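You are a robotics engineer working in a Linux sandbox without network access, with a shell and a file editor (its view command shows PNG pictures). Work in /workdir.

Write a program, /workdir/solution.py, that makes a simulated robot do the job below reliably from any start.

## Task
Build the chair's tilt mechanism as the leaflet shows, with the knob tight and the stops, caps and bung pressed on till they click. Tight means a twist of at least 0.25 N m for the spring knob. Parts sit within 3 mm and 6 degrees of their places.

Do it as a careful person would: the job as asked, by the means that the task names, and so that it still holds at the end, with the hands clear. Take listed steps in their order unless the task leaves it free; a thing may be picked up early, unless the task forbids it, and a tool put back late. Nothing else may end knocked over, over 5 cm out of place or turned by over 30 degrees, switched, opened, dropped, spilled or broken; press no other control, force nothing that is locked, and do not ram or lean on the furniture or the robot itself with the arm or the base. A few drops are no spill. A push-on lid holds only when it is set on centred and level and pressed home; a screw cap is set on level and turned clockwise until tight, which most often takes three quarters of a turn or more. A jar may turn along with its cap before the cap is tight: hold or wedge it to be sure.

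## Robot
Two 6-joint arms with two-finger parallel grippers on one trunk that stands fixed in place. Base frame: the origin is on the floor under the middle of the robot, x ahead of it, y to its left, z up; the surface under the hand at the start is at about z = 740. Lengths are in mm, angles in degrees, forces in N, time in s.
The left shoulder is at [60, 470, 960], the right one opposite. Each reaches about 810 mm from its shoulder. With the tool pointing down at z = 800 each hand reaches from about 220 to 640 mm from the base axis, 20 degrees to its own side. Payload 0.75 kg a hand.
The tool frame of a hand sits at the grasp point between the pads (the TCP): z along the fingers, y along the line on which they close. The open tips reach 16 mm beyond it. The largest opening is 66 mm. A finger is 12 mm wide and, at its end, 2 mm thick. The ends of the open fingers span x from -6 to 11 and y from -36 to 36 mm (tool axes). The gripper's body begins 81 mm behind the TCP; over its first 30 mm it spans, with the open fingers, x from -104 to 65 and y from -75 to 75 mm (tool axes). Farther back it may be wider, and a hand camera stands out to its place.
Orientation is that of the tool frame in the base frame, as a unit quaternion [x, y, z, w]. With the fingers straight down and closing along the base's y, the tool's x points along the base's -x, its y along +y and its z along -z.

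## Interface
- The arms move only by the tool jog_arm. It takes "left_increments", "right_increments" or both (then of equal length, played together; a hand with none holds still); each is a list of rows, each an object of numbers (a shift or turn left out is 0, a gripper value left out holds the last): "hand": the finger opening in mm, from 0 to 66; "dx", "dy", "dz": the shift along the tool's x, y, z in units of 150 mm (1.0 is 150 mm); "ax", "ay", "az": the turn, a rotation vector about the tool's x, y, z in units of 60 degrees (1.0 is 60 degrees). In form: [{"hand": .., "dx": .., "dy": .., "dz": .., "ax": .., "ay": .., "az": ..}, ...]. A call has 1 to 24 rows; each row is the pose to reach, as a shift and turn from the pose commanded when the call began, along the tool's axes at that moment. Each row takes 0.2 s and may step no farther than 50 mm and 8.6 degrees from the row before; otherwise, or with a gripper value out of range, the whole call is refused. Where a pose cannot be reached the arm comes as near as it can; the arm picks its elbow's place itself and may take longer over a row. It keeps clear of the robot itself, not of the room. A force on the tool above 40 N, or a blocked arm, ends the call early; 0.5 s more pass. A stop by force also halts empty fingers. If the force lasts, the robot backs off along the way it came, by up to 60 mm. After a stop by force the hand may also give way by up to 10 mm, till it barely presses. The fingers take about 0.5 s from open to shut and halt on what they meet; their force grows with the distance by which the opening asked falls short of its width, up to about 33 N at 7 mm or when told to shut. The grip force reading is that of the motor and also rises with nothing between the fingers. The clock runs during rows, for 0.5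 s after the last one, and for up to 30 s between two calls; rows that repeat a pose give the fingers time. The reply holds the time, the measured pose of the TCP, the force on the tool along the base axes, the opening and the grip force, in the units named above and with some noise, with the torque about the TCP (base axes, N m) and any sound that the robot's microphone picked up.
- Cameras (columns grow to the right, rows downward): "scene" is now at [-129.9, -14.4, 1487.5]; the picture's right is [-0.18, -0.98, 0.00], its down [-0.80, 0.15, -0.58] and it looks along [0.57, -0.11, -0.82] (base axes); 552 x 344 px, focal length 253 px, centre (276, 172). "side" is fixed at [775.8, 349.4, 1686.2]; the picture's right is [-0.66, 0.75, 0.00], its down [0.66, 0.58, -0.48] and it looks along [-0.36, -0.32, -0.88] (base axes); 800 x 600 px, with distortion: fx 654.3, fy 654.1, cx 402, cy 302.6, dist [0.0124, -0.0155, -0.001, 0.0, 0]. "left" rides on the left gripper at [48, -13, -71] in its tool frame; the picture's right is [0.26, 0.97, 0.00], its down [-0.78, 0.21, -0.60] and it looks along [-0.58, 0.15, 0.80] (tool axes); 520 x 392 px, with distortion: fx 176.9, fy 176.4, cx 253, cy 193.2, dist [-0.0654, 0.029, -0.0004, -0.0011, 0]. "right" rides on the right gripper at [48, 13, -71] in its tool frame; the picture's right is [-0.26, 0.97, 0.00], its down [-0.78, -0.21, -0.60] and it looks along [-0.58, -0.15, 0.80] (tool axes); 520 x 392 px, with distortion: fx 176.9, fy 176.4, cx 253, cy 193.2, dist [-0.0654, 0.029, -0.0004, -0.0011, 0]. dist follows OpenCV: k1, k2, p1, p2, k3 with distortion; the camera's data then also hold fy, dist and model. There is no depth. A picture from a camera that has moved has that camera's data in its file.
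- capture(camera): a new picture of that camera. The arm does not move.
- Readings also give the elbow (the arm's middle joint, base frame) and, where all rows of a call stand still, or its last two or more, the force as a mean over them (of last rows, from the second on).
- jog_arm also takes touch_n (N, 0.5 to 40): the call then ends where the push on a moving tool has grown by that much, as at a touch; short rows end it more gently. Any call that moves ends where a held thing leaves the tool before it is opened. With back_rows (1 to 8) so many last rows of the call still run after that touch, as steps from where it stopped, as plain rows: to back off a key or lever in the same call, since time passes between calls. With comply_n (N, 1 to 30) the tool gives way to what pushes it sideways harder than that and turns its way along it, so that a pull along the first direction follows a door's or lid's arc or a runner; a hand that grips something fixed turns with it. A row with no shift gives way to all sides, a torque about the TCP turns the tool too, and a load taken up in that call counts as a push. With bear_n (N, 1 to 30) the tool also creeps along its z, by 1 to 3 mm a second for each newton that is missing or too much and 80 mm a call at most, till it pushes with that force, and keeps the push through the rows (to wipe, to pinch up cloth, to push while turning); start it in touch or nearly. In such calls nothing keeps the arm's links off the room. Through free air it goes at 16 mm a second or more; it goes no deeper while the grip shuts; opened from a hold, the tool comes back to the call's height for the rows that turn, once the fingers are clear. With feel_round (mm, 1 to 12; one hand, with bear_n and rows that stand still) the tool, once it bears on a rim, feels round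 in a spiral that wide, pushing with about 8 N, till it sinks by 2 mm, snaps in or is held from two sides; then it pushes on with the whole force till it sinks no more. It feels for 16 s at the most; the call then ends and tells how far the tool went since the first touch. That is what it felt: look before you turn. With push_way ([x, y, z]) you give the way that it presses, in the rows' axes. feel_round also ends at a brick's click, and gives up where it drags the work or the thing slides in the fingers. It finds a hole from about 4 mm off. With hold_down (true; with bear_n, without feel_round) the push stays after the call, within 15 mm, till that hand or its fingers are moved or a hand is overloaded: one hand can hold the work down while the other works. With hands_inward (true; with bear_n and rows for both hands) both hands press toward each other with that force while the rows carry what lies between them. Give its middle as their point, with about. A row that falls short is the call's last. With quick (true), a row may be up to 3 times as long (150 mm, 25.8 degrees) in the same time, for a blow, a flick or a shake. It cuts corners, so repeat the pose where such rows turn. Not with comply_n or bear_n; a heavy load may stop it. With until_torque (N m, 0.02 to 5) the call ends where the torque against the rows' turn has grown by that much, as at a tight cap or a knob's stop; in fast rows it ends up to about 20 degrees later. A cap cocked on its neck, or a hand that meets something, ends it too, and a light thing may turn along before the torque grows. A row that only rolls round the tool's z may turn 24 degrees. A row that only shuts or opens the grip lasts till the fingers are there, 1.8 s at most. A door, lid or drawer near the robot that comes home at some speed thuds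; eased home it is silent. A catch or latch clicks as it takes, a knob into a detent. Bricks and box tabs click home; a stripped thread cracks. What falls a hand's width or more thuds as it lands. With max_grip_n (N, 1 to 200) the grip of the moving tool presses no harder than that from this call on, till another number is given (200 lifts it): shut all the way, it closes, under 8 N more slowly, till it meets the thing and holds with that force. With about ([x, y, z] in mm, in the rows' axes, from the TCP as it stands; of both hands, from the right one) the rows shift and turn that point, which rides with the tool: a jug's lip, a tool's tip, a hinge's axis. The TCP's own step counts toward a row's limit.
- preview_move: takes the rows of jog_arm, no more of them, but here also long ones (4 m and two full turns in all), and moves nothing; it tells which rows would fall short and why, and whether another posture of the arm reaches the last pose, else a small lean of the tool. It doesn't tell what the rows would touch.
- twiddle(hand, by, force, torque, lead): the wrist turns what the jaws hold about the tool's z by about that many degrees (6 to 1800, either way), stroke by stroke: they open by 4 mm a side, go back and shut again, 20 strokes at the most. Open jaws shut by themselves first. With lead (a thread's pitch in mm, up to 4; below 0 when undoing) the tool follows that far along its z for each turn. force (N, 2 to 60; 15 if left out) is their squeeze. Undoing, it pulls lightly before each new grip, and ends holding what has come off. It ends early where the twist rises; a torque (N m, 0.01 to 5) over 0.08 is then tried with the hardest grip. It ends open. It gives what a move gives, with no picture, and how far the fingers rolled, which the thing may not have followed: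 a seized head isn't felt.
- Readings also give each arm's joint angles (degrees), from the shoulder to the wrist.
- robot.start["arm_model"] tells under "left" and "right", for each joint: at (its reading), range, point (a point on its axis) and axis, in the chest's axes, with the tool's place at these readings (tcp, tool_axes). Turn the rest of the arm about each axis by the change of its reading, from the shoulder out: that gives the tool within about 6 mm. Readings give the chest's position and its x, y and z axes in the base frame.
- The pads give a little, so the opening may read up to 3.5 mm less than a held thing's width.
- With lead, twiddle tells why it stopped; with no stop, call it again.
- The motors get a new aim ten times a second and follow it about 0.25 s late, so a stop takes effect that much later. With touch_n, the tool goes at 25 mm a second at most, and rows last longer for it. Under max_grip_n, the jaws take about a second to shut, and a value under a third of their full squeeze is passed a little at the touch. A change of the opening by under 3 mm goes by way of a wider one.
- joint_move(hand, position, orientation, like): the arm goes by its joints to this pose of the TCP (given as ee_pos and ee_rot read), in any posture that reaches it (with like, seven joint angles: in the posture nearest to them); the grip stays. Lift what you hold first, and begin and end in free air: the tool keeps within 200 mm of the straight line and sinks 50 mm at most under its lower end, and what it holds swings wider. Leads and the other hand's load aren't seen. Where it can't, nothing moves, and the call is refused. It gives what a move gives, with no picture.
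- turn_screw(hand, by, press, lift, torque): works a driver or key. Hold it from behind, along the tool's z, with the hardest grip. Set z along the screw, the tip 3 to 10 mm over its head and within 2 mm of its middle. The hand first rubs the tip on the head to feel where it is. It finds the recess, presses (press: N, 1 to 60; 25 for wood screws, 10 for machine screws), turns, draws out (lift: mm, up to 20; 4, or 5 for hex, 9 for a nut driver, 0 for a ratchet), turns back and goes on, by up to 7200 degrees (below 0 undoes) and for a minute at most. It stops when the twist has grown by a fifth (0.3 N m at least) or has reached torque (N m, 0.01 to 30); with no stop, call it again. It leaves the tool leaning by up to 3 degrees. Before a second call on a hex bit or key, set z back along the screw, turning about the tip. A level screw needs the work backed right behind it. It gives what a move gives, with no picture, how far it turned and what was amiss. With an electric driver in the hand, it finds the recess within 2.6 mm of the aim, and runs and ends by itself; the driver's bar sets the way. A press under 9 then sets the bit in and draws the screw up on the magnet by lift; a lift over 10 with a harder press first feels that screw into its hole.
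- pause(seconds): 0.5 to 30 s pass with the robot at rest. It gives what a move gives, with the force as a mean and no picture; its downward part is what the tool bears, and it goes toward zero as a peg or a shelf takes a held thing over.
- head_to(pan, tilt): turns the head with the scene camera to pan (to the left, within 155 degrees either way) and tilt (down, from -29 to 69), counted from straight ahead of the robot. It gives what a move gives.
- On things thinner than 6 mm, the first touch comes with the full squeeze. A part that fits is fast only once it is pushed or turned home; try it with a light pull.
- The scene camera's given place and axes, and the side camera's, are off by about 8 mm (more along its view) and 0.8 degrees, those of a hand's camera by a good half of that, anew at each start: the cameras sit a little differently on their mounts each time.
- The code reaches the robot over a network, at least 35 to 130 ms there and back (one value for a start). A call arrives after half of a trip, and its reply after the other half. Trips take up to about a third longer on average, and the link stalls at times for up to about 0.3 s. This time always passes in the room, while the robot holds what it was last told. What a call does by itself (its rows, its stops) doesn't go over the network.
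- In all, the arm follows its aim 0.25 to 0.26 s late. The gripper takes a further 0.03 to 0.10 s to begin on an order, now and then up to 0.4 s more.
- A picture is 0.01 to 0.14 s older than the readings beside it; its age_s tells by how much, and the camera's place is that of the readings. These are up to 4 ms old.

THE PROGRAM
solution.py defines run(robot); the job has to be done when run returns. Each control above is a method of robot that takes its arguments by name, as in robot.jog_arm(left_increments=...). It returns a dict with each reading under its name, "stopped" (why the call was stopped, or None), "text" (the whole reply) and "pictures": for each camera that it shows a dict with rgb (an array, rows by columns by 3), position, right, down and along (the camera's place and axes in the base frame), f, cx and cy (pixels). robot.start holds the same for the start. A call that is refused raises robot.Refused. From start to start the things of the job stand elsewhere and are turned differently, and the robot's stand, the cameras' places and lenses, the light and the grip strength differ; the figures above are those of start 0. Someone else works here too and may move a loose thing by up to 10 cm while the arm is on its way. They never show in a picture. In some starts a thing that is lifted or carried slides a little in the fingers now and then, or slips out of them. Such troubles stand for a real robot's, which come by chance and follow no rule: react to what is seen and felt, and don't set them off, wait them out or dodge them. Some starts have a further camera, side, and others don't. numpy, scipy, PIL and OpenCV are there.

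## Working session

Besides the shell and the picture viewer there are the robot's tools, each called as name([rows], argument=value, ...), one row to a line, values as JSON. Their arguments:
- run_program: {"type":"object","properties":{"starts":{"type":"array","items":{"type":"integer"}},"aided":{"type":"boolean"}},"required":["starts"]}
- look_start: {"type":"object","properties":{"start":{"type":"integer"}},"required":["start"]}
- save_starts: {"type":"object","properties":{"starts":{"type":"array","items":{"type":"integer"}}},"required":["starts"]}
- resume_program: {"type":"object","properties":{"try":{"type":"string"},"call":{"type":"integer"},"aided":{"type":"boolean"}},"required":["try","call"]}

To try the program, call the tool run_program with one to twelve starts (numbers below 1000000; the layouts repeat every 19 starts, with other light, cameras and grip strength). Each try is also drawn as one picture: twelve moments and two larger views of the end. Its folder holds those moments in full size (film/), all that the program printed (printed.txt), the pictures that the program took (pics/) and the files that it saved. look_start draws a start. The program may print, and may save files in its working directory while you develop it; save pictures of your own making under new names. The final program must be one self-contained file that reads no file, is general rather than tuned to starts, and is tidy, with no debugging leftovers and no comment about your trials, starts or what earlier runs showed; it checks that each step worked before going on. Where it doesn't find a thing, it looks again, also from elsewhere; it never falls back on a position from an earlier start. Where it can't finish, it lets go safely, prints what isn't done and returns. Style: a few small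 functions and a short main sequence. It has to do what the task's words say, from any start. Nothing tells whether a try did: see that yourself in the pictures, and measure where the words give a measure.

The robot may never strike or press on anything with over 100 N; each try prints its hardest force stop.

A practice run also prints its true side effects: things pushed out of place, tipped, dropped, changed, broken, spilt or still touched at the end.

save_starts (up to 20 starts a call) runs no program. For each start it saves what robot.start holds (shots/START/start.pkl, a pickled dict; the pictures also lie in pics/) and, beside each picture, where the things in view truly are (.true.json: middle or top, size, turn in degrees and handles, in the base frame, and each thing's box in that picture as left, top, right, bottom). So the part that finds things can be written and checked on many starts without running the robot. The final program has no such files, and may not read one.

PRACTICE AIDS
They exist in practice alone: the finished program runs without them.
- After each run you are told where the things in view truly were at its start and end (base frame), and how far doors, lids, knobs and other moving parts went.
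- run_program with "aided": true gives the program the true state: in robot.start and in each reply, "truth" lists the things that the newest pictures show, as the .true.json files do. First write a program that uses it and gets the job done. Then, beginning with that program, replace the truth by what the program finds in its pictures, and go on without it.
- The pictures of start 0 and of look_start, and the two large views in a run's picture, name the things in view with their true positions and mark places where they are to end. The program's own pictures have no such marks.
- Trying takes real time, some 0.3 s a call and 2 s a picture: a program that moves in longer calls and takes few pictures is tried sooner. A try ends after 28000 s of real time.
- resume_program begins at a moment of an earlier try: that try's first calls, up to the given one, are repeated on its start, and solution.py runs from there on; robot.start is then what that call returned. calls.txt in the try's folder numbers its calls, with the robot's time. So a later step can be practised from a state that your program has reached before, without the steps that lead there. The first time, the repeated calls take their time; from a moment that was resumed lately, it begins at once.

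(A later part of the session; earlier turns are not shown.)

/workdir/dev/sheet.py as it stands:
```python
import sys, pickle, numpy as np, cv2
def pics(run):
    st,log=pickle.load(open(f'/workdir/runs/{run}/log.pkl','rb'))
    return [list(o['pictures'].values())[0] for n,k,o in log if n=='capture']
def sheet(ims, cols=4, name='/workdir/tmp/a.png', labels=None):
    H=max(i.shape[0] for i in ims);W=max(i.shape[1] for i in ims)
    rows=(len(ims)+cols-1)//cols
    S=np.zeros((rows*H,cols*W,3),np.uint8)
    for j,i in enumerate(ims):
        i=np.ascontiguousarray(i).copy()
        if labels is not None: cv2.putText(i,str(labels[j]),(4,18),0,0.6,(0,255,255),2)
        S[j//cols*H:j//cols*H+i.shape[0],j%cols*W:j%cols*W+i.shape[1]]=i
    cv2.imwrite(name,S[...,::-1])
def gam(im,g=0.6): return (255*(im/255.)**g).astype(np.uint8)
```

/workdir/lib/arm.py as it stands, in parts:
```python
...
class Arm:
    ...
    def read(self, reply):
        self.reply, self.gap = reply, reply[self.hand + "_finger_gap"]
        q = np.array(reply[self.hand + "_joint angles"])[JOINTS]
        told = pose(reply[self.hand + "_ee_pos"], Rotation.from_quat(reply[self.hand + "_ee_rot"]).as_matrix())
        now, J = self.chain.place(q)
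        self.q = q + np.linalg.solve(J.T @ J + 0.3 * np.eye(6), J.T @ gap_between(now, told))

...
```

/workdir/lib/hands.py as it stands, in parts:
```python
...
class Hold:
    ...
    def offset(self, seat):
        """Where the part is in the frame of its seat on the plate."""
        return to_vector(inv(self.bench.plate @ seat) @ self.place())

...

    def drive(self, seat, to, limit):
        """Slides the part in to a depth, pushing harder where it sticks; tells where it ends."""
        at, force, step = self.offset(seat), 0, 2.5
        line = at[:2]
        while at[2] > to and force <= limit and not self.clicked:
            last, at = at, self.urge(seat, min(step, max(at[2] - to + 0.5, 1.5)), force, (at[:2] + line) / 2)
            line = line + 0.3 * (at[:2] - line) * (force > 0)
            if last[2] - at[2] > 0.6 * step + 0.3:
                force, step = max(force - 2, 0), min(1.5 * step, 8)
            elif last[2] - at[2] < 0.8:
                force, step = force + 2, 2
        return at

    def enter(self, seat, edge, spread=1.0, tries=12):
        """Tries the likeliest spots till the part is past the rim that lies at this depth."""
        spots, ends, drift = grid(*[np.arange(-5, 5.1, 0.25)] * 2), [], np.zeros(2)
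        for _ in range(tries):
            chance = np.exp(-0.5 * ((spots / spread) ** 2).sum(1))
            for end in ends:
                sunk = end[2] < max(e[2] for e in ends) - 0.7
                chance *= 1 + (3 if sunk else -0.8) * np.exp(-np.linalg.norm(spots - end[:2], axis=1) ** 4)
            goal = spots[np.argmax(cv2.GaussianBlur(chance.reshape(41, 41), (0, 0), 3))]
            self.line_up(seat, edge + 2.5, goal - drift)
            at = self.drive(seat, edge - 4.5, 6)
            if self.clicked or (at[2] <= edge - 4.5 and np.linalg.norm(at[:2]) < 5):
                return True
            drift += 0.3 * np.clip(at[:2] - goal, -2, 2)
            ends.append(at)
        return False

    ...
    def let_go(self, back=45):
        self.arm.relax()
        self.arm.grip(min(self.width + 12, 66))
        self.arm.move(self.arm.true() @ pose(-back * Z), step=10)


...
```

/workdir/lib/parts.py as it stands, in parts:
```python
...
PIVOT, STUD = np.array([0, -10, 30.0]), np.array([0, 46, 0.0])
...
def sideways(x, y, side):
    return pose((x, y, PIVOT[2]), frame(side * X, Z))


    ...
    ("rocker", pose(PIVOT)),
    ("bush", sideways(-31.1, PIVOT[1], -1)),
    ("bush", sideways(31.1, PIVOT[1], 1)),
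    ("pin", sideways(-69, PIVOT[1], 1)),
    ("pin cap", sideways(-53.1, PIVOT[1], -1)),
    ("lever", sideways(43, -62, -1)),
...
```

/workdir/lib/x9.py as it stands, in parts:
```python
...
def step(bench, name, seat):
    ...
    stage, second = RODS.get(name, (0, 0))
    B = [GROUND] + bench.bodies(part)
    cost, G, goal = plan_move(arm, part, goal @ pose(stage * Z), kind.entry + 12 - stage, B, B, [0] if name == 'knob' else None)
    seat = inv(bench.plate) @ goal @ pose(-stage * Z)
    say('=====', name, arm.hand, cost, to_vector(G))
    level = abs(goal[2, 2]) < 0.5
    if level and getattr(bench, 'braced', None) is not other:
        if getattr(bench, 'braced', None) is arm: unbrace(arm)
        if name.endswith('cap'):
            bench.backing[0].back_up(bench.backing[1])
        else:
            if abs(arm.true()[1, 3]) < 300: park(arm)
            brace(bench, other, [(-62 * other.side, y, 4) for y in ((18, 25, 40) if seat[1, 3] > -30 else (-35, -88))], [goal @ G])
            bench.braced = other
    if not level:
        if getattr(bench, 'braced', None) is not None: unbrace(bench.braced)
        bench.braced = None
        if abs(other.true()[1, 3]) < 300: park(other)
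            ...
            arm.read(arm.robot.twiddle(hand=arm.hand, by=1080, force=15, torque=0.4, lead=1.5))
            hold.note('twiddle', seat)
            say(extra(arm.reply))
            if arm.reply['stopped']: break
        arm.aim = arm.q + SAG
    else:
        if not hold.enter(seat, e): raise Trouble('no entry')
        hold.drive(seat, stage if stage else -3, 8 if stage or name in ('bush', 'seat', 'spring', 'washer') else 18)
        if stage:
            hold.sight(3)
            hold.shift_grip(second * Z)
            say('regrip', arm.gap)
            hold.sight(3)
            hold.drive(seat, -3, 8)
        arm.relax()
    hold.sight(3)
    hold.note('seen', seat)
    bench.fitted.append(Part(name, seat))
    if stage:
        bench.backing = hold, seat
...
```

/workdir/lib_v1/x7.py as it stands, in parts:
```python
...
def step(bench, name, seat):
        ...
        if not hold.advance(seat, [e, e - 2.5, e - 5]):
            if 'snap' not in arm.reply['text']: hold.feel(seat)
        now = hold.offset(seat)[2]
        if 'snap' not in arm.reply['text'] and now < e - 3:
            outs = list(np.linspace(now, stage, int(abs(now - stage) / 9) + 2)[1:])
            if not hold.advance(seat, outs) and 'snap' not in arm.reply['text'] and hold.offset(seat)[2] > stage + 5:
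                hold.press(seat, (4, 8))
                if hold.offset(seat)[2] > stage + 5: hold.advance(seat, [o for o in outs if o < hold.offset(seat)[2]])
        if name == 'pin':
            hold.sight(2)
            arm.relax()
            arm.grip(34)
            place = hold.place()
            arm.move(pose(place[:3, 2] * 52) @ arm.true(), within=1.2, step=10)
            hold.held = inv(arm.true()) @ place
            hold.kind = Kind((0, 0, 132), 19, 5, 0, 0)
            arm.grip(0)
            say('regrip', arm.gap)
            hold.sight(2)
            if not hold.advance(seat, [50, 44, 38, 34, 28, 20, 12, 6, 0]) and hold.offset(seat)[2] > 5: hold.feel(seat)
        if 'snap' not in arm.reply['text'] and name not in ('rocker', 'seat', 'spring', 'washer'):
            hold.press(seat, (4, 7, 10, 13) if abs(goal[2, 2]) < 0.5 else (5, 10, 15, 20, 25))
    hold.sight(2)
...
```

resume_program(try="030_start15", call=320, aided=true)

```text
start 15: the program crashed; ended at 750 s after 216 calls; force stops 0; side effects: tilt pin is still touched; tilt pin cap is still touched; picture: runs/032_start15/film.png
truly, at the start (base frame, mm): cheek plate middle [410.0, -15.0, 786.0], turned -90.0 degrees; socket rocker middle [549.0, 329.0, 785.0], turned -1.0 degrees; pivot bush middle [379.0, 311.0, 776.0], turned 89.0 degrees; pivot bush middle [345.0, -263.0, 776.0], turned 90.0 degrees; pivot pin middle [270.0, -333.0, 776.0], turned -25.0 degrees; paddle lever middle [304.0, 334.0, 776.0], turned -53.0 degrees; spring seat middle [420.0, -260.0, 766.0], turned -90.0 degrees; tension spring middle [585.0, -368.0, 762.0], turned 125.0 degrees; thrust washer middle [420.0, -402.0, 764.0], turned -90.0 degrees; tilt stop middle [341.0, 334.0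, 758.0], turned -4.0 degrees; tilt stop middle [429.0, 98.0, 746.0], turned 40.0 degrees; tilt stop middle [361.0, 174.0, 746.0], turned -120.0 degrees; pin cap middle [381.0, 394.0, 776.0], turned 7.0 degrees; lever cap middle [345.0, -349.0, 776.0], turned 63.0 degrees; spring knob middle [312.0, -188.0, 756.0], turned -89.0 degrees; socket bung middle [497.0, -452.0, 752.0], turned 45.0 degrees
truly, at the end (base frame, mm): cheek plate middle [385.0, -48.0, 786.0], turned -80.0 degrees; socket rocker middle [391.0, -47.0, 782.0], turned -79.0 degrees; pivot bush middle [368.0, 8.0, 754.0], turned -79.0 degrees; pivot bush middle [383.0, -92.0, 769.0], turned 102.0 degrees; pivot pin middle [375.0, -51.0, 771.0], turned -57.0 degrees; paddle lever middle [304.0, 335.0, 776.0], turned -43.0 degrees; spring seat middle [420.0, -261.0, 766.0], turned -95.0 degrees; tension spring middle [585.0, -368.0, 762.0], turned 125.0 degrees; thrust washer middle [420.0, -402.0, 764.0], turned -90.0 degrees; tilt stop middle [476.0, -43.0, 750.0], turned 131.0 degrees; tilt stop middle [311.0, -42.0, 750.0], turned 25.0 degrees; tilt stop middle [318.0, -79.0, 750.0], turned 145.0 degrees; pin cap middle [362.0, 25.0, 770.0], turned -94.0 degrees; lever cap middle [345.0, -349.0, 776.0], turned -90.0 degrees; spring knob middle [312.0, -188.0, 756.0], turned -89.0 degrees; socket bung middle [497.0, -452.0, 752.0], turned 45.0 degrees
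Traceback (most recent call last):
  File "solution.py", line 1300, in run
    step(bench, name, seat)
    ~~~~^^^^^^^^^^^^^^^^^^^
  File "solution.py", line 1270, in step
    if not hold.enter(seat, e): raise Trouble('no entry')
                                ^^^^^^^^^^^^^^^^^^^^^^^^^
<run_path>.Trouble: no entry
```

```bash
cd /workdir; cat > tmp/o.sh <<'E'
cat runs/$1/out.txt | sed -E 's/ +/ /g; s/\[ /[/g; s/ \]/]/g; s/ \[\]//; s/^ urge/ u/' | awk '/^ (u|line up)/{sub(/ [-0-9.]+ [-0-9.]+ [-0-9.]+\] \[[-0-9., ]+\]/,"]")} {print}' | cut -c1-170
E
sh tmp/o.sh 032_start15
```

```text
===== pin right 1.9639058561087601 [6.31 0. 89.6 163.14 0. -76.07]
 refine pin [3.22 2.26 0.05 -0.06 0. -0.39] (221, 230) [0.09]
grasp pin off [-0.88 -0.51 0.54 0.14 0.23 0.39]
 gap 8.8 8.8
 plate [4.39 -1.79 -0.36 0.39 -0.23 2.27] (120, 123) [0.75 0.74 1.01 0.33 0.35 0.25]
 refine pin [0.08 -0.17 -0.63 0. -0.15 -0.] (149, 181) [0.05]
 line up [-3. -1.42 129.72] #339
 line up [-0.35 -0.49 127.89] #340
 plate [0.53 0.04 0.46 0.3 -0.24 0.07] (136, 142) [0.41 0.23 0.41 0.18 0.34 0.15]
 refine pin [0.01 -0.2 -0.48 0. 0.04 -0.01] (152, 182) [-0.08]
 offered [-1.07 -0.29 127.31 -0.02 -0.25 -0.01] [-4.8, -3.0, 1.4] #341
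 line up [0.66 -0.01 123.97] #342
 u 2.5 0 [0.23 0.61 122.5] #343
 u 2.5 0 [0.15 1.17 120.54] #344
 u 3.5 0 [-0.05 0.66 118.35] #345
 u 1.5 0 [0.19 0.31 117.27] #346
 u 2.5 0 [-0.38 1.06 115.65] #347
 u 2.5 0 [-0.57 0.7 114.71] #348
 u 2.5 0 [-0.57 0.57 113.93] #349
 u 2.0 2 [0.31 0.83 110.91] #350
 u 3.0 0 [-0.85 -0.15 110.32] #351
 u 2.0 2 [0.05 0.55 106.72] #352
 u 3.0 0 [-0.85 0.26 105.54] #353
 u 3.0 0 [-0.58 0.41 104.32] #354
 u 3.0 0 [-0.74 0.03 102.96] #355
 u 3.0 0 [-0.97 0.24 101.02] #356
 u 3.0 0 [-1.04 0.03 99.6] #357
 u 3.0 0 [-1.17 -0.01 98.9] #358
 u 2.0 2 [-0.16 0.6 96.3] #359
 u 3.0 0 [-0.97 -0.56 94.27] #360
 u 3.0 0 [-1.19 -0.72 94.1] #361
 u 2.0 2 [-1.22 -0.39 92.04] #362
 u 3.0 0 [-1.35 -0.57 90.62] #363
 u 3.0 0 [-1.31 -0.61 89.82] #364
 u 3.0 0 [-1.37 -0.54 89.1] #365
 u 2.0 2 [-1.08 -0.06 85.42] #366
 u 3.0 0 [-1.46 -0.53 84.33] #367
 u 3.0 0 [-1.46 -0.49 83.92] #368
 u 2.0 2 [-1.15 -0.12 80.83] #369
 u 3.0 0 [-1.33 -0.47 79.76] #370
 u 3.0 0 [-1.36 -0.44 78.71] #371
 u 3.0 0 [-1.51 -0.55 77.81] #372
 u 3.0 0 [-1.5 -0.75 77.13] #373
 u 2.0 2 [-0.66 0.04 73.93] #374
 u 3.0 0 [-1.63 -0.54 73.75] #375
 u 2.0 2 [-0.74 0.03 71.23] #376
 u 3.0 0 [-1.53 -0.52 70.66] #377
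 u 2.0 2 [-0.91 0.09 67.54] #378
 u 3.0 0 [-1.52 -0.18 67.06] #379
 u 2.0 2 [-1.36 0.08 64.76] #380
 u 3.0 0 [-1.5 -0.19 63.52] #381
 u 3.0 0 [-1.37 -0.33 62.82] #382
 u 2.0 2 [-1.94 -0.16 61.09] #383
 u 3.0 0 [-1.52 -0.45 60.62] #384
 u 2.0 2 [-1.39 -0.02 56.84] #385
 u 3.0 0 [-1.81 -0.39 56.64] #386
 u 2.0 2 [-1.65 -0.27 54.49] #387
 u 1.5 0 [-1.74 -0.31 54.23] #388
 u 1.5 2 [-1.28 0.25 52.7] #389
 plate [0.76 -0.22 0.45 0.16 -0.38 0.11] (109, 127) [0.2 0.25 0.28 0.17 0.25 0.08]
 refine pin [-0.06 -0.01 -0.51 -0.12 -0.22 0.15] (68, 73) [0.05]
regrip 18.5
 plate [-0.28 0.89 0.27 0.14 -0.31 -0.1] (149, 164) [0.28 0.17 0.34 0.15 0.32 0.1]
 refine pin [0.17 0.08 0.23 -0.53 -0.07 0.62] (74, 102) [-0.06]
 u 2.5 0 [-3.2 -1.04 51.38] #401
 u 2.0 2 [-3.38 -0.41 50.98] #402
 u 2.0 4 [-2.33 -0.64 49.33] #403
 u 3.0 2 [-2.84 -0.87 48.28] #404
 u 3.0 2 [-2.9 -1.35 47.43] #405
 u 3.0 2 [-3.15 -1.64 46.68] #406
 u 2.0 4 [-2.73 -0.8 43.3] #407
 u 3.0 2 [-2.83 -1.02 42.75] #408
 u 2.0 4 [-2.88 -0.88 37.69] #409
 u 3.0 2 [-3.13 -1.22 37.28] #410
 u 2.0 4 [-2.71 -1.27 35.38] #411
 u 3.0 2 [-2.73 -1.37 34.89] #412
 u 2.0 4 [-3.09 -1.46 33.45] #413
 u 2.0 4 [-3.09 -1.32 33.09] #414
 u 2.0 6 [-2.76 -1.55 33.] #415
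 u 2.0 8 [0.48 0.04 22.58] #416
 u 3.0 6 [1.26 0.63 14.83] #417
 u 4.5 4 [0.81 0.5 7.48] #418
 u 6.8 2 [0.46 0.38 1.28] #419
 u 4.8 0 [0.02 0.01 1.25] #420
 u 2.0 2 [-0.45 0.02 1.39] #421
 u 2.0 4 [-0.48 0.2 1.41] #422
 u 2.0 6 [-0.54 0.08 1.24] #423
 u 2.0 8 [-0.57 -0.57 1.24] #424
 plate [0.55 -0.47 0.36 0.18 -0.35 0.01] (109, 129) [0.2 0.25 0.29 0.17 0.25 0.09]
 refine pin [2.14 -0.08 1.09 0.01 0.24 -0.01] (17, 22) [-0.08]
 seen [0.78 1.18 -1.05 0.73 -0.23 -0.27] [1.2, -0.7, 1.6] #426
CHECKPOINT 426 pin
===== pin cap left 2.501403606088443 [9.48 0. 21.06 151.81 0. -96.71]
 backed [0.19 1.25 -1.13 0.59 -0.19 -0.47] [-2.1, -6.3, 12.9] #430
 refine pin cap [2.87 -0.73 -0.15 -0.01 0. -0.3] (88, 91) [-0.1]
grasp pin cap off [0.36 0. -0.11 0.13 -0.31 0.17]
 gap 19.6 19.6
 plate [-1.49 -1.25 -0.44 0.33 0.34 0.35] (142, 156) [0.19 0.23 0.34 0.15 0.34 0.06]
 refine pin cap [-0.3 0.08 0.15 -0.01 -0.08 0.03] (55, 55) [-0.14]
 line up [-3.51 5.52 25.08] #442
 line up [-2.15 -0.27 21.97] #443
 line up [-0. -0.94 21.89] #444
 line up [0.11 0.45 20.73] #445
 plate [0.22 0.25 -0.25 0.43 0.41 -0.04] (143, 164) [0.2 0.26 0.28 0.18 0.29 0.06]
 refine pin cap [-0.29 0.18 0.09 -0.02 -0.2 0.03] (55, 55) [-0.13]
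 offered [-0.12 0.1 20.99 -0.28 0.11 -0.02] [-4.9, 6.3, 1.9] #446
 line up [1.31 0.54 18.99] #447
 line up [0.05 -0.33 18.06] #448
 u 2.5 0 [0.21 -0.73 16.5] #449
 u 2.5 0 [-0.57 -0.89 15.24] #450
 u 2.5 0 [-1.48 -0.62 15.08] #451
 u 2.0 2 [-1.74 -0.27 14.84] #452
 u 2.0 4 [-1.92 -1.01 14.13] #453
 u 2.0 6 [-2.27 -0.56 13.9] #454
 line up [-0.23 0.16 18.4] #455
 u 2.5 0 [0.05 0.41 15.09] #456
 u 3.8 0 [-0.68 1.46 13.84] #457
 u 2.8 0 [-2.27 2.04 14.27] #458
 u 2.0 2 [-2.57 2.26 14.24] #459
 u 2.0 4 [-2.57 2.76 14.08] #460
 u 2.0 6 [-2.37 3.25 14.01] #461
 line up [1.63 0.08 19.39] #462
 u 2.5 0 [2.06 0.48 17.14] #463
 u 3.8 0 [0.27 0.05 14.39] #464
 u 3.4 0 [-0.83 0.36 13.88] #465
 u 2.0 2 [-1.75 0.68 14.12] #466
 u 2.0 4 [-1.32 1.52 13.95] #467
 u 2.0 6 [-1.39 1.92 13.87] #468
 line up [0.95 -0.96 17.6] #469
 u 2.5 0 [1. -1.4 15.22] #470
 u 3.8 0 [1. -1.3 14.43] #471
 u 2.0 2 [1.09 -1.41 14.07] #472
 u 2.0 4 [0.96 -1.31 13.97] #473
 u 2.0 6 [0.98 -1.02 13.8] #474
 line up [1.68 -1.01 19.94] #475
 u 2.5 0 [1.19 -1.67 18.06] #476
 u 3.8 0 [2.61 -1.15 14.24] #477
 u 3.2 0 [1.63 -0.69 13.83] #478
 u 2.0 2 [0.86 -0.38 13.71] #479
 u 2.0 4 [0.9 0.35 13.62] #480
 u 2.0 6 [0.92 0.75 13.65] #481
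 line up [0.58 -1.66 18.72] #482
 u 2.5 0 [0.24 -1.16 15.25] #483
 u 3.8 0 [-0.39 -0.26 13.99] #484
 u 3.0 0 [-0.72 0.12 13.92] #485
 u 2.0 2 [-0.64 0.55 13.88] #486
 u 2.0 4 [-0.64 1. 13.79] #487
 u 2.0 6 [-0.74 1.31 13.75] #488
 line up [2.2 -1.84 17.17] #489
 line up [-0.38 -2.21 18.18] #490
 line up [1.72 -0.73 18.62] #491
 line up [0.33 -0.97 16.44] #492
 u 2.5 0 [-1.26 -1.88 14.56] #493
 u 3.6 0 [-1.36 -1.51 14.49] #494
 u 2.0 2 [-1.68 -0.98 14.21] #495
 u 2.0 4 [-1.76 -0.64 14.2] #496
 u 2.0 6 [-1.73 -0.44 14.13] #497
 line up [1.13 -1.66 19.9] #498
 u 2.5 0 [0.95 -1.42 18.] #499
 u 3.8 0 [0.8 -1.47 14.11] #500
 u 3.1 0 [0.08 -1.64 13.81] #501
 u 2.0 2 [-0.12 -1.24 13.8] #502
 u 2.0 4 [-0.15 -0.76 13.73] #503
 u 2.0 6 [-0.49 -0.67 13.85] #504
 line up [1.33 0.04 18.67] #505
 u 2.5 0 [1.17 -0.2 15.94] #506
 u 3.8 0 [0.63 0.58 13.98] #507
 u 3.0 0 [-0.14 1.05 13.98] #508
 u 2.0 2 [-0.23 1.49 14.02] #509
 u 2.0 4 [-0.44 2.06 13.75] #510
 u 2.0 6 [-0.36 2.29 13.82] #511
 line up [2.81 -1.51 18.74] #512
 line up [1.43 -1.34 19.08] #513
 u 2.5 0 [-0.08 -2.22 16.84] #514
 u 3.8 0 [-0.57 -1.14 14.39] #515
 u 3.4 0 [-1.74 -0.8 14.34] #516
 u 2.0 2 [-2.04 0.03 14.08] #517
 u 2.0 4 [-2.13 0.38 14.11] #518
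 u 2.0 6 [-2.23 0.62 14.06] #519
 line up [1.03 -1.87 17.13] #520
 line up [2.74 -2.08 19.16] #521
 u 2.5 0 [2.46 -2.27 17.76] #522
 u 2.5 0 [3.1 -1.13 15.61] #523
 u 3.8 0 [2.49 -1.28 13.79] #524
 u 2.8 0 [1.54 -1.23 13.66] #525
 u 2.0 2 [1.31 -0.44 13.57] #526
 u 2.0 4 [1.25 0.11 13.54] #527
 u 2.0 6 [1.22 0.36 13.71] #528
 line up [2.25 -2.2 18.61] #529
 u 2.5 0 [2.34 -1.61 17.39] #530
 u 2.5 0 [1.96 -1.15 14.96] #531
 u 3.8 0 [1.13 -1.23 13.91] #532
 u 2.9 0 [0.58 -1.07 13.9] #533
 u 2.0 2 [0.45 -0.25 13.68] #534
 u 2.0 4 [0.23 -0.11 13.67] #535
 u 2.0 6 [0.25 0.25 13.51] #536
```

```bash
cd /workdir; python show.py 032_start15 445 4 60,220,160,360; python - <<'E'
s=open('/workdir/lib/parts.py').read()
s=s.replace('''    ("bush", sideways(-31.1, PIVOT[1], -1)),
    ("bush", sideways(31.1, PIVOT[1], 1)),
''','''    ("bush", sideways(31.1, PIVOT[1], 1)),
    ("bush", sideways(-31.1, PIVOT[1], -1)),
''')
open('/workdir/lib/parts.py','w').write(s)
s=open('/workdir/lib/hands.py').read()
s=s.replace("def drive(self, seat, to, limit):","def drive(self, seat, to, limit, least=2):").replace("at, force, step = self.offset(seat), 0, 2.5","at, force, step = self.offset(seat), least, 2.5")
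s=s.replace("max(force - 2, 0), min(1.5 * step, 8)","max(force - 2, least), min(1.5 * step, 8)").replace("self.drive(seat, edge - 4.5, 6)","self.drive(seat, edge - 4.5, 6, 0)")
open('/workdir/lib/hands.py','w').write(s)
s=open('/workdir/lib/x9.py').read()
s=s.replace("        if name.endswith('cap'):\n            bench.backing[0].back_up","        if name.endswith('cap') or name == 'pin':\n            bench.backing[0].back_up")
s=s.replace('''    if stage:
        bench.backing = hold, seat
        return
''','''    if name == 'pin':
        bench.backing[0].let_go()
        bench.braced = None
    if stage or (name == 'bush' and side > 0):
        bench.backing = hold, seat
        return
''')
open('/workdir/lib/x9.py','w').write(s)
E
python build.py geo edge parts arm world plan dbg aid hands x7 x9 016_start15:233
```

```text
(no output)
```

View /workdir/tmp/a.png

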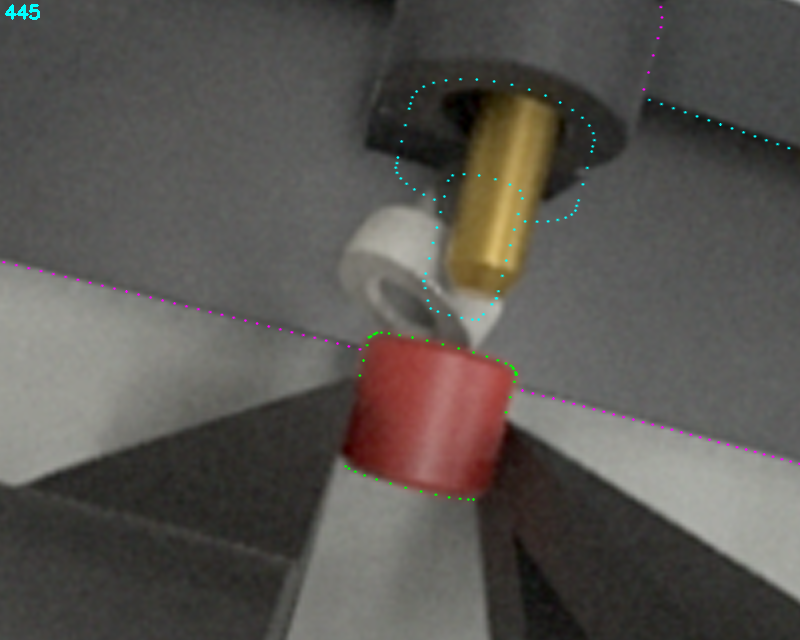

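resume_program(try="016_start15", call=233, aided=true)

```text
start 15: the program crashed; ended at 857 s after 373 calls; force stops 0; side effects: tilt lever is still touched; tilt lever cap is still touched; picture: runs/033_start15/film.png
truly, at the start (base frame, mm): cheek plate middle [410.0, -15.0, 786.0], turned -90.0 degrees; socket rocker middle [549.0, 329.0, 785.0], turned -1.0 degrees; pivot bush middle [379.0, 311.0, 776.0], turned 89.0 degrees; pivot bush middle [345.0, -263.0, 776.0], turned 90.0 degrees; pivot pin middle [270.0, -333.0, 776.0], turned -25.0 degrees; paddle lever middle [304.0, 334.0, 776.0], turned -53.0 degrees; spring seat middle [420.0, -260.0, 766.0], turned -90.0 degrees; tension spring middle [585.0, -368.0, 762.0], turned 125.0 degrees; thrust washer middle [420.0, -402.0, 764.0], turned -90.0 degrees; tilt stop middle [341.0, 334.0, 758.0], turned -4.0 degrees; tilt stop middle [429.0, 98.0, 746.0], turned 40.0 degrees; tilt stop middle [361.0, 174.0, 746.0], turned -120.0 degrees; pin cap middle [381.0, 394.0, 776.0], turned 7.0 degrees; lever cap middle [345.0, -349.0, 776.0], turned 63.0 degrees; spring knob middle [312.0, -188.0, 756.0], turned -89.0 degrees; socket bung middle [497.0, -452.0, 752.0], turned 45.0 degrees
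truly, at the end (base frame, mm): cheek plate middle [387.0, -42.0, 786.0], turned -82.0 degrees; socket rocker middle [394.0, -40.0, 781.0], turned -81.0 degrees; pivot bush middle [371.0, -1.0, 770.0], turned 97.0 degrees; pivot bush middle [383.0, -86.0, 770.0], turned 6.0 degrees; pivot pin middle [378.0, -45.0, 770.0], turned 75.0 degrees; paddle lever middle [318.0, 4.0, 768.0], turned -78.0 degrees; spring seat middle [422.0, -263.0, 766.0], turned -90.0 degrees; tension spring middle [585.0, -368.0, 762.0], turned 125.0 degrees; thrust washer middle [425.0, -405.0, 764.0], turned -88.0 degrees; tilt stop middle [478.0, -41.0, 750.0], turned 128.0 degrees; tilt stop middle [313.0, -33.0, 750.0], turned 23.0 degrees; pin cap middle [368.0, 20.0, 769.0], turned 14.0 degrees; lever cap middle [333.0, -103.0, 770.0], turned -71.0 degrees; spring knob middle [386.0, -170.0, 756.0], turned -89.0 degrees; socket bung middle [499.0, -454.0, 752.0], turned 26.0 degrees; spring board middle [392.0, -334.0, 757.0], turned -89.0 degrees
Traceback (most recent call last):
  File "solution.py", line 1303, in run
    step(bench, name, seat)
    ~~~~^^^^^^^^^^^^^^^^^^^
  File "solution.py", line 1270, in step
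    if not hold.enter(seat, e): raise Trouble('no entry')
                                ^^^^^^^^^^^^^^^^^^^^^^^^^
<run_path>.Trouble: no entry
```

```bash
cd /workdir; cat > tmp/o.py <<'E'
import sys,re
out=[];skip=len(sys.argv)>2
for l in open(f'/workdir/runs/{sys.argv[1]}/out.txt'):
    l=re.sub(r' +',' ',l.rstrip()).replace('[ ','[').replace(' ]',']').replace(' []','')
    m=re.match(r' (urge \S+ (\d+)|line up) \[(\S+) (\S+) (\S+) [^\]]*\] \[[^\]]*\](.*) #(\d+)',l)
    if m:
        t='%s(%.1f %.1f %.1f)%s'%('u'+m[2] if m[2] else 'L',float(m[3]),float(m[4]),float(m[5]),m[6])
        if out and out[-1].startswith('  #') and (m[2] or out[-1].split()[-3].startswith('L')): out[-1]+=' '+t
        else: out.append('  #'+m[7]+' '+t)
    elif skip and re.match(r' (plate|refine|braced|gap)|grasp',l): pass
    else: out.append(re.sub(r'(\(\d+, \d+\)) \[.*',r'\1',l)[:260])
print('\n'.join(out))
E
python tmp/o.py 033_start15
```

```text
===== bush right 5.497046977004715 [7.94 0. 30.59 159.66 0. -83.11]
brace left 2.2039507034269112 (-62, 18, 4) 240 0
 plate [-1.44 0.04 0.26 0.04 0.13 0.07] (151, 158)
 braced [-1.94 0.93 0.47 0.27 0.28 -0.06] [-0.1, 0.6, 27.6]
 refine bush [2.89 1.38 0.16 -0.01 -0. 0.41] (90, 99)
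grasp bush off [-0.1 1.15 -0.8 0.06 -0.16 0.24]
 gap 22.3 22.3
 plate [1.65 -0.18 0.2 0.15 -0.36 -0.24] (133, 150)
 refine bush [1.29 -0.15 -0.47 0.02 0.49 -0.03] (60, 82)
  #250 L(-1.7 -0.3 20.4) L(0.3 -1.4 20.6) L(0.3 1.0 19.1) L(0.7 -0.1 18.6)
 plate [0.16 -0.01 0.35 0.15 -0.41 -0.04] (129, 147)
 refine bush [1.34 -0.09 -0.79 0. 0.51 -0.] (58, 82)
 offered [0.77 -0.2 18.57 -0.24 -0.01 -0.12] [-5.3, -4.4, 2.4] #254
  #255 L(-0.2 -0.7 16.2) u0(-0.2 -0.7 14.1) u0(-1.0 -0.9 12.3) u0(-1.1 -0.8 12.4) u2(-1.2 -0.9 12.2) u4(-1.3 -0.8 12.1) u6(-1.2 -0.7 11.9)
  #262 L(0.9 0.5 17.6) u0(0.8 0.7 15.6) u0(-0.1 -0.9 12.9) u0(-1.3 -0.3 11.9) u0(-1.3 -0.3 11.9) u2(-1.4 -0.3 11.8) u4(-1.4 -0.2 11.7) u6(-1.4 -0.1 11.4)
  #270 L(1.2 -0.5 16.3) u0(0.9 -2.0 14.1) u0(0.0 -2.1 13.2) u0(-0.6 -2.7 13.1) u2(-0.8 -3.1 13.1) u4(-0.9 -3.1 13.1) u6(-1.0 -3.2 13.0)
  #277 L(-0.2 2.1 17.2) L(0.4 -0.3 16.5) u0(0.5 -2.0 14.2) u0(-0.8 -2.4 13.2) u0(-2.1 -3.4 13.3) u2(-2.4 -3.8 13.2) u4(-2.5 -4.0 13.2) u6(-2.6 -4.1 13.1)
  #285 L(0.8 0.2 15.7) L(-0.0 1.4 16.8) u0(0.8 1.2 13.8) u0(-0.1 0.6 12.5) u0(-0.3 0.5 12.2) u2(-0.5 0.4 12.0) u4(-0.8 0.4 9.7) u2(-0.6 0.3 6.9) u2(-0.8 0.3 4.0) u2(-0.8 0.2 1.5) u2(-0.6 0.3 -0.2) u2(-0.6 0.2 -0.2) u4(-0.8 0.1 -0.3) u6(-0.8 0.0 -0.4) u8(-1.0 -0.1 -0.6)
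 plate [-0.22 0.31 0.34 -0.1 -0.4 0.05] (76, 97)
 refine bush [0.4 -0.21 -0.23 -0.02 0.1 0.03] (29, 45)
 seen [-2.07 0.82 0.38 0.15 0.68 0.01] [3.3, 1.9, -1.8] #301
 plate [0.13 -0.25 0. 0.02 -0.45 0.04] (139, 158)
TRUE bush [-349.55 42.06 36.] 171.0 91 [764.0, 788.0] plate [386.0, -41.0, 786.0] -82.0
TRUE bush [44.01 -10.22 30.] 204.0 94 [757.0, 782.0] plate [386.0, -41.0, 786.0] -82.0
CHECKPOINT 305 bush
===== bush left 6.104593922808129 [9.48 0. 29.06 151.81 0. -96.71]
brace right 2.02819357042334 (62, 40, 4) 150 0
 plate [-0.25 -0.87 -0.5 0.57 0.1 0.19] (96, 116)
 braced [-0.46 -0.93 0.91 -0.33 0.24 0.17] [-2.3, -2.3, 23.9]
 refine bush [3.11 -0.71 -0.09 -0.03 0. -0.51] (85, 97)
grasp bush off [-0.24 -0.05 0.29 -0.04 -0.11 0.08]
 gap 22.3 22.3
 plate [-1.01 0.37 -0.24 0.31 0.33 0.02] (130, 155)
 refine bush [0.35 0.55 -0.77 -0.08 0.2 0.18] (60, 77)
  #326 L(-1.5 2.9 20.8) L(-1.3 1.5 20.1) L(-0.7 0.5 19.7)
 plate [-0.01 0.49 -0.31 -0.02 0.38 -0.01] (116, 137)
 refine bush [0.51 0.51 -0.53 -0.11 0.13 0.23] (59, 71)
 offered [-0.95 -0.13 19.43 0.01 0.06 -0.12] [-5.4, 6.6, 2.8] #329
  #330 L(-0.6 -0.4 17.9) u0(-0.9 -0.2 14.9) u0(-1.7 -0.0 12.8) u0(-2.0 -0.1 12.7) u2(-2.0 -0.2 12.8) u4(-1.8 -0.5 12.5) u6(-1.7 -0.8 12.0)
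  #337 L(2.4 -0.1 17.3) L(0.4 0.8 15.6) u0(-0.7 0.1 13.4) u0(-1.6 -0.3 12.6) u2(-1.7 -0.3 12.6) u4(-1.4 -0.6 11.9) u6(-0.8 -1.6 6.4) u2(-0.8 -1.3 1.7) u2(-1.2 -1.1 -0.1) u2(-1.4 -1.1 -0.3) u4(-1.4 -1.0 -0.2) u6(-1.4 -1.0 -0.3) u8(-1.4 -0.9 -0.4)
 plate [0.07 -0.09 0.19 0.1 -0.16 -0.09] (85, 106)
 refine bush [-0.43 0.07 -0.59 0.02 0.19 -0.04] (22, 27)
 seen [-1.86 -0.29 0.2 0.17 0.87 0.55] [-0.7, 1.6, 2.6] #351
CHECKPOINT 351 bush
===== pin right 1.976514168207522 [6.31 0. 89.6 163.14 0. -76.07]
 backed [-1.66 -0.46 0.39 0. 0.94 0.76] [-8.1, 15.1, 15.4] #355
 refine pin [3.28 2.12 0.07 -0.05 0. -0.46] (222, 233)
grasp pin off [0.62 0.38 0.4 -0.15 0.01 -0.19]
 gap 8.8 8.8
 plate [0.33 0.74 -0.13 0.22 -0.23 -0.38] (125, 126)
 refine pin [0.11 -0.2 -0.88 -0.04 -0.04 0.04] (158, 182)
  #367 L(-3.9 -1.3 128.1) L(-2.1 -0.7 129.2) L(0.3 -0.4 126.6)
 plate [0.46 0.28 0.21 -0.01 -0.33 0.18] (142, 148)
 refine pin [0.17 -0.16 -1.44 -0.04 0.23 0.05] (160, 180)
 offered [0.62 0.12 126.46 -0.51 -0.53 0.14] [-4.6, -3.2, 2.3] #370
  #371 L(-1.5 -0.0 126.1) L(1.3 0.5 123.8) L(-0.6 -0.6 125.1) u0(-1.4 -1.4 124.2) u0(-1.0 -1.0 122.3) u0(-1.4 -0.4 120.4) u0(-1.4 -0.6 120.0) u2(-0.4 1.3 114.9) u2(0.0 1.4 110.8) u2(0.7 1.2 106.1) u2(0.8 1.3 98.5) u2(0.5 1.5 89.8) u2(0.7 1.6 81.5) u2(0.7 1.7 72.5) u2(0.4 1.6 64.0) u2(0.4 1.9 54.6) u2(0.2 1.8 52.8)
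 plate [0.42 -0.78 0.2 0.18 -0.41 -0.2] (85, 104)
 refine pin [0.01 -0.09 -0.93 -0.2 -0.38 0.24] (66, 72)
regrip 18.5
 plate [0.23 0.63 0.36 0.14 -0.29 0.07] (155, 171)
 refine pin [-0.12 0.05 0.59 -0.32 0.19 0.37] (75, 98)
  #395 u2(-0.6 0.1 50.6) u2(-0.4 0.1 48.4) u2(0.1 0.2 45.1) u2(0.2 0.1 39.9) u2(0.3 0.4 33.9) u2(-0.1 -0.2 33.4) u4(0.1 -0.2 33.2) u6(0.9 -0.6 32.1) u6(3.0 1.0 25.4) u4(2.8 0.9 20.4) u2(2.5 1.0 14.5) u2(1.8 0.6 7.8) u2(1.6 0.6 1.2) u2(1.1 0.3 1.0) u4(1.1 0.5 1.0) u6(1.2 0.5 1.0) u8(1.1 0.4 0.9)
 plate [0.04 -0.47 0.49 0.2 -0.34 0.11] (90, 112)
 refine pin [0.55 -0.21 0.02 0.01 0.02 -0.01] (23, 39)
 seen [1.7 1.3 1.01 0.7 0.35 0.15] [2.0, 0.6, 1.8] #413
CHECKPOINT 416 pin
===== pin cap left 2.412184070530058 [9.48 0. 21.06 151.81 0. -96.71]
 backed [1.35 1.97 0.74 1. 0.44 0.51] [-0.5, -6.5, 11.4] #418
 refine pin cap [2.96 -0.83 -0.1 -0.01 0. 0.03] (91, 91)
grasp pin cap off [-0.43 0.65 1.18 0.01 -0.07 -0.1]
 gap 19.9 19.7
 plate [-1.09 -0.54 -0.38 0.02 0.26 0.25] (140, 155)
 refine pin cap [0. 0.31 -0.86 -0.02 0.39 0.05] (50, 56)
  #432 L(-3.6 3.6 24.8) L(-0.5 2.4 23.2) L(0.8 0.1 20.0)
 plate [-0.08 -0.61 -0.25 0.25 0.36 0.01] (143, 163)
 refine pin cap [0.05 0.33 -0.9 -0.01 0.47 0.02] (50, 56)
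 offered [0.65 0.84 19.92 0.13 -0.27 0.24] [-5.0, 6.1, 2.0] #435
  #436 L(-1.6 -0.2 16.9) L(0.3 0.5 18.1) u0(-0.4 -0.0 16.0) u0(-0.8 0.6 12.4) u0(-0.3 0.4 11.3) u2(-0.2 -1.1 8.0) u2(-0.0 -1.0 4.6) u2(-0.8 -0.3 2.7) u2(-1.5 -0.5 2.3) ['heard: snap']
 plate [-0.41 0.65 -0.24 0.02 0.42 0.11] (107, 130)
 refine pin cap [0.12 0. -0.71 0. 0.24 -0.] (34, 47)
 seen [-1.77 -0.81 1.77 -0.18 1.17 -0.01] [-1.0, 0.1, 3.0] #446
 plate [0.71 0.01 -0.32 0.09 0.17 -0.1] (163, 181)
TRUE pin cap [-63.05 -10.33 29.] 90.0 90 [758.0, 781.0] plate [387.0, -41.0, 786.0] -82.0
CHECKPOINT 453 pin cap
===== lever left 2.906095046091046 [8.57 0. 62.64 151.81 0. -96.71]
brace right 2.2850430127420394 (62, -88, 4) 90 0
 plate [1.69 -0.47 0.32 0.05 -0.27 -0.2] (120, 121)
 braced [1.49 0.47 -0.39 -0.09 -0.02 -0.25] [-2.7, -3.7, 25.5]
 refine lever [4.24 1.04 -0.5 -0.03 0.01 -0.41] (327, 351)
grasp lever off [0.47 -1.09 -0.72 0.42 -0.09 0.24]
 gap 6.8 6.8
 plate [-1.7 0.62 -0.11 0.14 0.33 0.15] (117, 119)
 refine lever [0.14 -0.08 0.21 -0.09 0.2 0.2] (64, 79)
  #473 L(-3.7 2.3 81.4) L(-1.9 0.5 78.4) L(-0.3 -0.1 79.1)
 plate [-0.1 0.04 -0.09 0.11 0.4 0.09] (129, 136)
 refine lever [-0.06 -0.01 0.16 -0.12 0.15 0.25] (62, 65)
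 offered [-0.49 -0.2 79.29 0.02 -0.18 0.07] [-4.5, 5.8, 2.6] #476
  #477 L(0.8 0.6 74.8) L(-0.2 -0.4 75.0) u0(-0.7 -0.2 72.5) u0(-1.5 -0.4 70.1) u0(-1.6 -0.2 69.2) u0(-1.6 -0.2 69.0) u2(-1.4 -0.4 67.2) u2(-1.4 -1.5 64.0) u2(-1.4 -1.3 58.9) u2(-1.6 -1.3 51.7) u2(-1.3 -1.1 42.9) u2(-1.3 -1.1 33.2) u2(-1.4 -1.1 30.6)
 plate [-0.43 0. -0.22 -0.07 0.05 0.22] (66, 74)
 refine lever [-0.02 0.02 0.05 -0.01 0.01 0.02] (7, 7)
regrip 6.8
 plate [0.48 -0.37 -0.67 0.17 0.47 -0.23] (126, 147)
 refine lever [1.26 -0.12 0.78 -0.04 -0.03 0.09] (63, 68)
  #497 u2(-1.0 -0.8 27.5) u2(-1.1 -0.2 24.0) u2(-0.5 -0.3 16.6) u2(-0.1 0.3 7.4) u2(-0.1 0.3 -1.4) u2(-0.5 0.1 -1.7) u4(-1.4 0.4 -1.7) u6(-1.4 0.1 -1.9) u8(-1.5 0.0 -2.0)
 plate [-0.66 0.66 -0.47 -0.06 -0.12 0.19] (69, 78)
 refine lever [0.8 -0.17 0.67 -0.01 0.05 0.01] (16, 21)
 seen [-2.63 -0.62 -2.19 0.03 1.29 -0.01] [-3.9, 5.9, 2.3] #507
CHECKPOINT 507 lever
===== lever cap right 1.9926504247689993 [7.94 0. 22.59 159.66 0. -83.11]
 backed [-3.55 -0.69 -1.98 -0.02 1.82 0.04] [-5.6, 12.6, 13.9] #511
 refine lever cap [2.72 1.29 -0.14 -0. 0. -0.86] (66, 86)
grasp lever cap off [1.31 -0.52 -0.15 0.17 -0. -0.38]
 gap 22.6 15.8
 plate [1.96 0.01 0.08 -0.01 -0.3 -0.62] (111, 125)
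 refine lever cap [0.49 0.1 0.86 -0.02 -0.04 0.03] (44, 53)
  #525 L(-3.0 -1.7 20.3) L(-1.2 -0.1 18.3) L(1.1 -0.2 19.3) L(-0.6 0.3 17.3)
 plate [0.19 -0.08 -0.02 0.12 -0.52 0.07] (108, 119)
 refine lever cap [0.57 0.09 0.87 -0.02 -0.12 0.02] (44, 53)
 offered [-0.49 0.21 17.13 -0.04 -0.02 -0.09] [-3.9, -5.2, 2.9] #529
  #530 L(0.3 -0.7 15.5) u0(-0.7 -0.7 14.9) u2(-0.5 -1.9 14.7) u4(-0.7 -1.8 14.6) u6(-0.7 -2.1 14.5)
  #535 L(-1.0 1.2 15.2) L(0.3 0.3 15.2) u0(0.0 0.1 14.9) u2(-0.2 0.3 14.6) u4(-0.0 0.1 14.4) u6(-0.0 -0.2 14.2)
  #541 L(0.4 1.6 16.3) u0(0.7 1.6 14.9) u0(0.6 1.0 14.8) u2(0.3 0.7 14.6) u4(0.5 0.4 14.3) u6(0.7 -0.3 14.2)
  #547 L(1.7 1.5 15.9) L(-1.3 1.4 16.0) u0(-1.9 0.2 14.8) u0(-2.6 -0.2 15.0) u2(-3.2 -0.7 14.9) u4(-3.7 -1.2 14.6) u6(-4.0 -1.7 14.3)
  #554 L(1.3 2.8 15.2) L(0.3 2.6 15.9) u0(-0.9 1.5 15.0) u0(-1.9 0.5 15.1) u2(-2.2 0.1 15.0) u4(-2.1 -0.1 14.4) u6(-2.2 -0.4 14.2)
  #561 L(1.6 1.8 14.7) L(-1.0 1.8 15.1) L(1.5 3.8 17.3) L(2.1 3.1 15.0) u0(0.7 2.3 14.8) u2(-0.0 1.1 14.4) u4(-0.1 0.7 14.4) u6(-0.1 0.1 14.2)
  #569 L(1.1 2.3 15.4) u0(-0.2 0.8 14.7) u2(-0.8 0.5 14.9) u4(-1.0 0.0 14.6) u6(-1.5 -0.3 14.2)
  #574 L(1.4 2.6 15.7) L(2.4 4.3 14.9) u0(1.4 3.8 14.6) u2(0.7 3.5 14.4) u4(0.2 3.1 14.1) u6(0.2 2.7 14.0)
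  #580 L(0.8 2.2 14.9) L(1.5 4.8 15.1) L(1.6 2.9 16.2) u0(0.8 2.2 14.9) u0(0.3 1.9 14.8) u2(0.2 1.4 14.8) u4(0.4 0.9 14.4) u6(0.3 0.6 14.3)
  #588 L(2.8 2.6 15.2) L(0.5 2.5 16.4) L(-0.1 3.0 15.2) L(1.9 4.1 14.8) u0(0.6 3.4 14.8) u2(0.3 2.9 14.6) u4(0.1 2.1 14.2) u6(0.1 2.1 14.1)
  #596 L(1.9 1.2 16.3) u0(0.5 0.9 15.0) u0(-0.8 0.1 15.0) u2(-1.4 -0.6 15.0) u4(-1.7 -1.2 14.8) u6(-2.0 -1.3 14.4)
  #602 L(2.0 0.9 15.0) u0(1.3 0.8 14.6) u2(1.0 0.2 14.6) u4(0.7 -0.1 14.3) u6(0.7 -0.5 14.2)
```

```bash
cd /workdir; python show.py 033_start15; python show.py 033_start15 511,528 5 60,220,170,340; ls runs/003_start15/pics | head -80 | tr '\n' ' '
```

```text
[(234, 'l'), (239, 'r*'), (248, 'r*'), (253, 'r*'), (300, 'r*'), (304, 'r*'), (310, 'r'), (315, 'l*'), (324, 'l*'), (328, 'l*'), (350, 'l*'), (357, 'r*'), (365, 'r*'), (369, 'r*'), (387, 'r*'), (393, 'r*'), (412, 'r*'), (419, 'l*'), (430, 'l*'), (434, 'l*'), (445, 'l*'), (452, 'l*'), (455, 'r'), (460, 'l*'), (471, 'l*'), (475, 'l*'), (489, 'l*'), (495, 'l*'), (506, 'l*'), (513, 'r*'), (523, 'r*'), (528, 'r*')]
000_left.json 000_left.png 000_right.json 000_right.png 000_scene.json 000_scene.png 000_side.json 000_side.png 005_right.json 005_right.png 007_right.json 007_right.png 009_right.json 009_right.png 011_right.json 011_right.png 014_right.json 014_right.png 018_right.json 018_right.png 023_right.json 023_right.png 028_right.json 028_right.png 030_right.json 030_right.png 033_right.json 033_right.png 035_right.json 035_right.png 038_right.json 038_right.png 040_right.json 040_right.png 044_left.json 044_left.png 046_left.json 046_left.png 049_left.json 049_left.png 051_left.json 051_left.png 053_left.json 053_left.png 058_left.json 058_left.png 062_left.json 062_left.png 067_left.json 067_left.png 069_left.json 069_left.png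 072_left.json 072_left.png 074_left.json 074_left.png 077_left.json 077_left.png 079_left.json 079_left.png 082_scene.json 082_scene.png 085_left.json 085_left.png 088_left.json 088_left.png 092_left.json 092_left.png 097_left.json 097_left.png 099_left.json 099_left.png 103_left.json 103_left.png 108_left.json 108_left.png 110_left.json 110_left.png 114_left.json 114_left.png Traceback (most recent call last):
  File "/workdir/show.py", line 13, in <module>
    v=View(list(log[i][2]['pictures'].values())[0]);im=cv2.resize((255*(v.rgb/255)**.7).astype(np.uint8),None,fx=z,fy=z,interpolation=cv2.INTER_CUBIC)
           ~~~~~~~~~~~~~~~~~~~~~~~~~~~~~~~~~~~~^^^
IndexError: list index out of range
```

View /workdir/tmp/a.png

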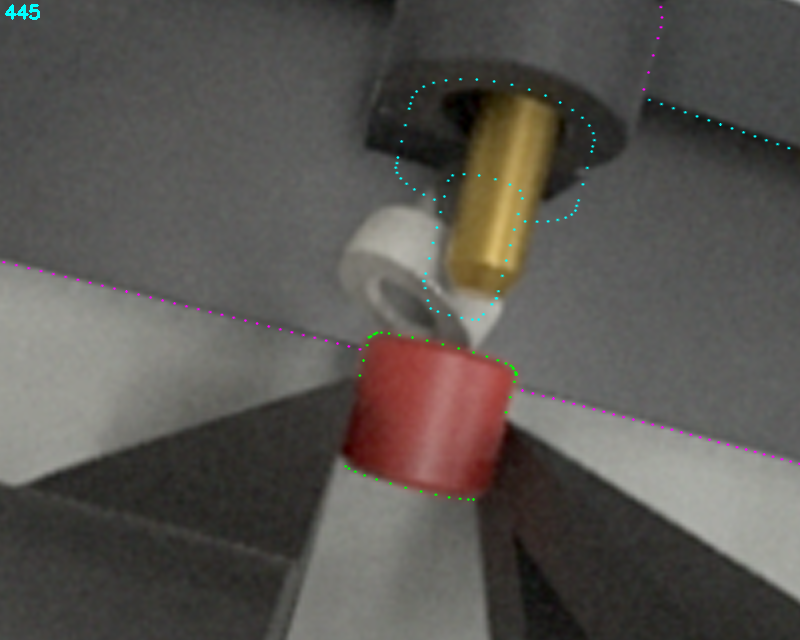

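```bash
cd /workdir; python show.py 033_start15 513,528 5 60,220,170,340; cp tmp/a.png tmp/b.png; python - <<'E'
import cv2,numpy as np,glob
ims=[]
for f in sorted(glob.glob('/workdir/runs/003_start15/pics/*_right.png')):
    im=cv2.imread(f);b,g,r=[im[...,k].astype(float)+5 for k in range(3)]
    m=((b/r>1.9)&(b>50)).astype(np.uint8);n,l,s,c=cv2.connectedComponentsWithStats(m)
    if n<2: continue
    k=1+s[1:,4].argmax()
    if s[k,4]<120: continue
    x,y=c[k].astype(int);im=cv2.copyMakeBorder(im,50,50,50,50,0)
    ims.append(cv2.resize((255*(im[y+10:y+90,x+10:x+90]/255)**.6).astype(np.uint8),(340,340),interpolation=cv2.INTER_CUBIC))
ims=(ims+[0*ims[0]]*5)[:5]
cv2.imwrite('/workdir/tmp/a.png',np.vstack([cv2.imread('/workdir/tmp/b.png'),np.hstack(ims)]))
E
```

```text
(no output)
```

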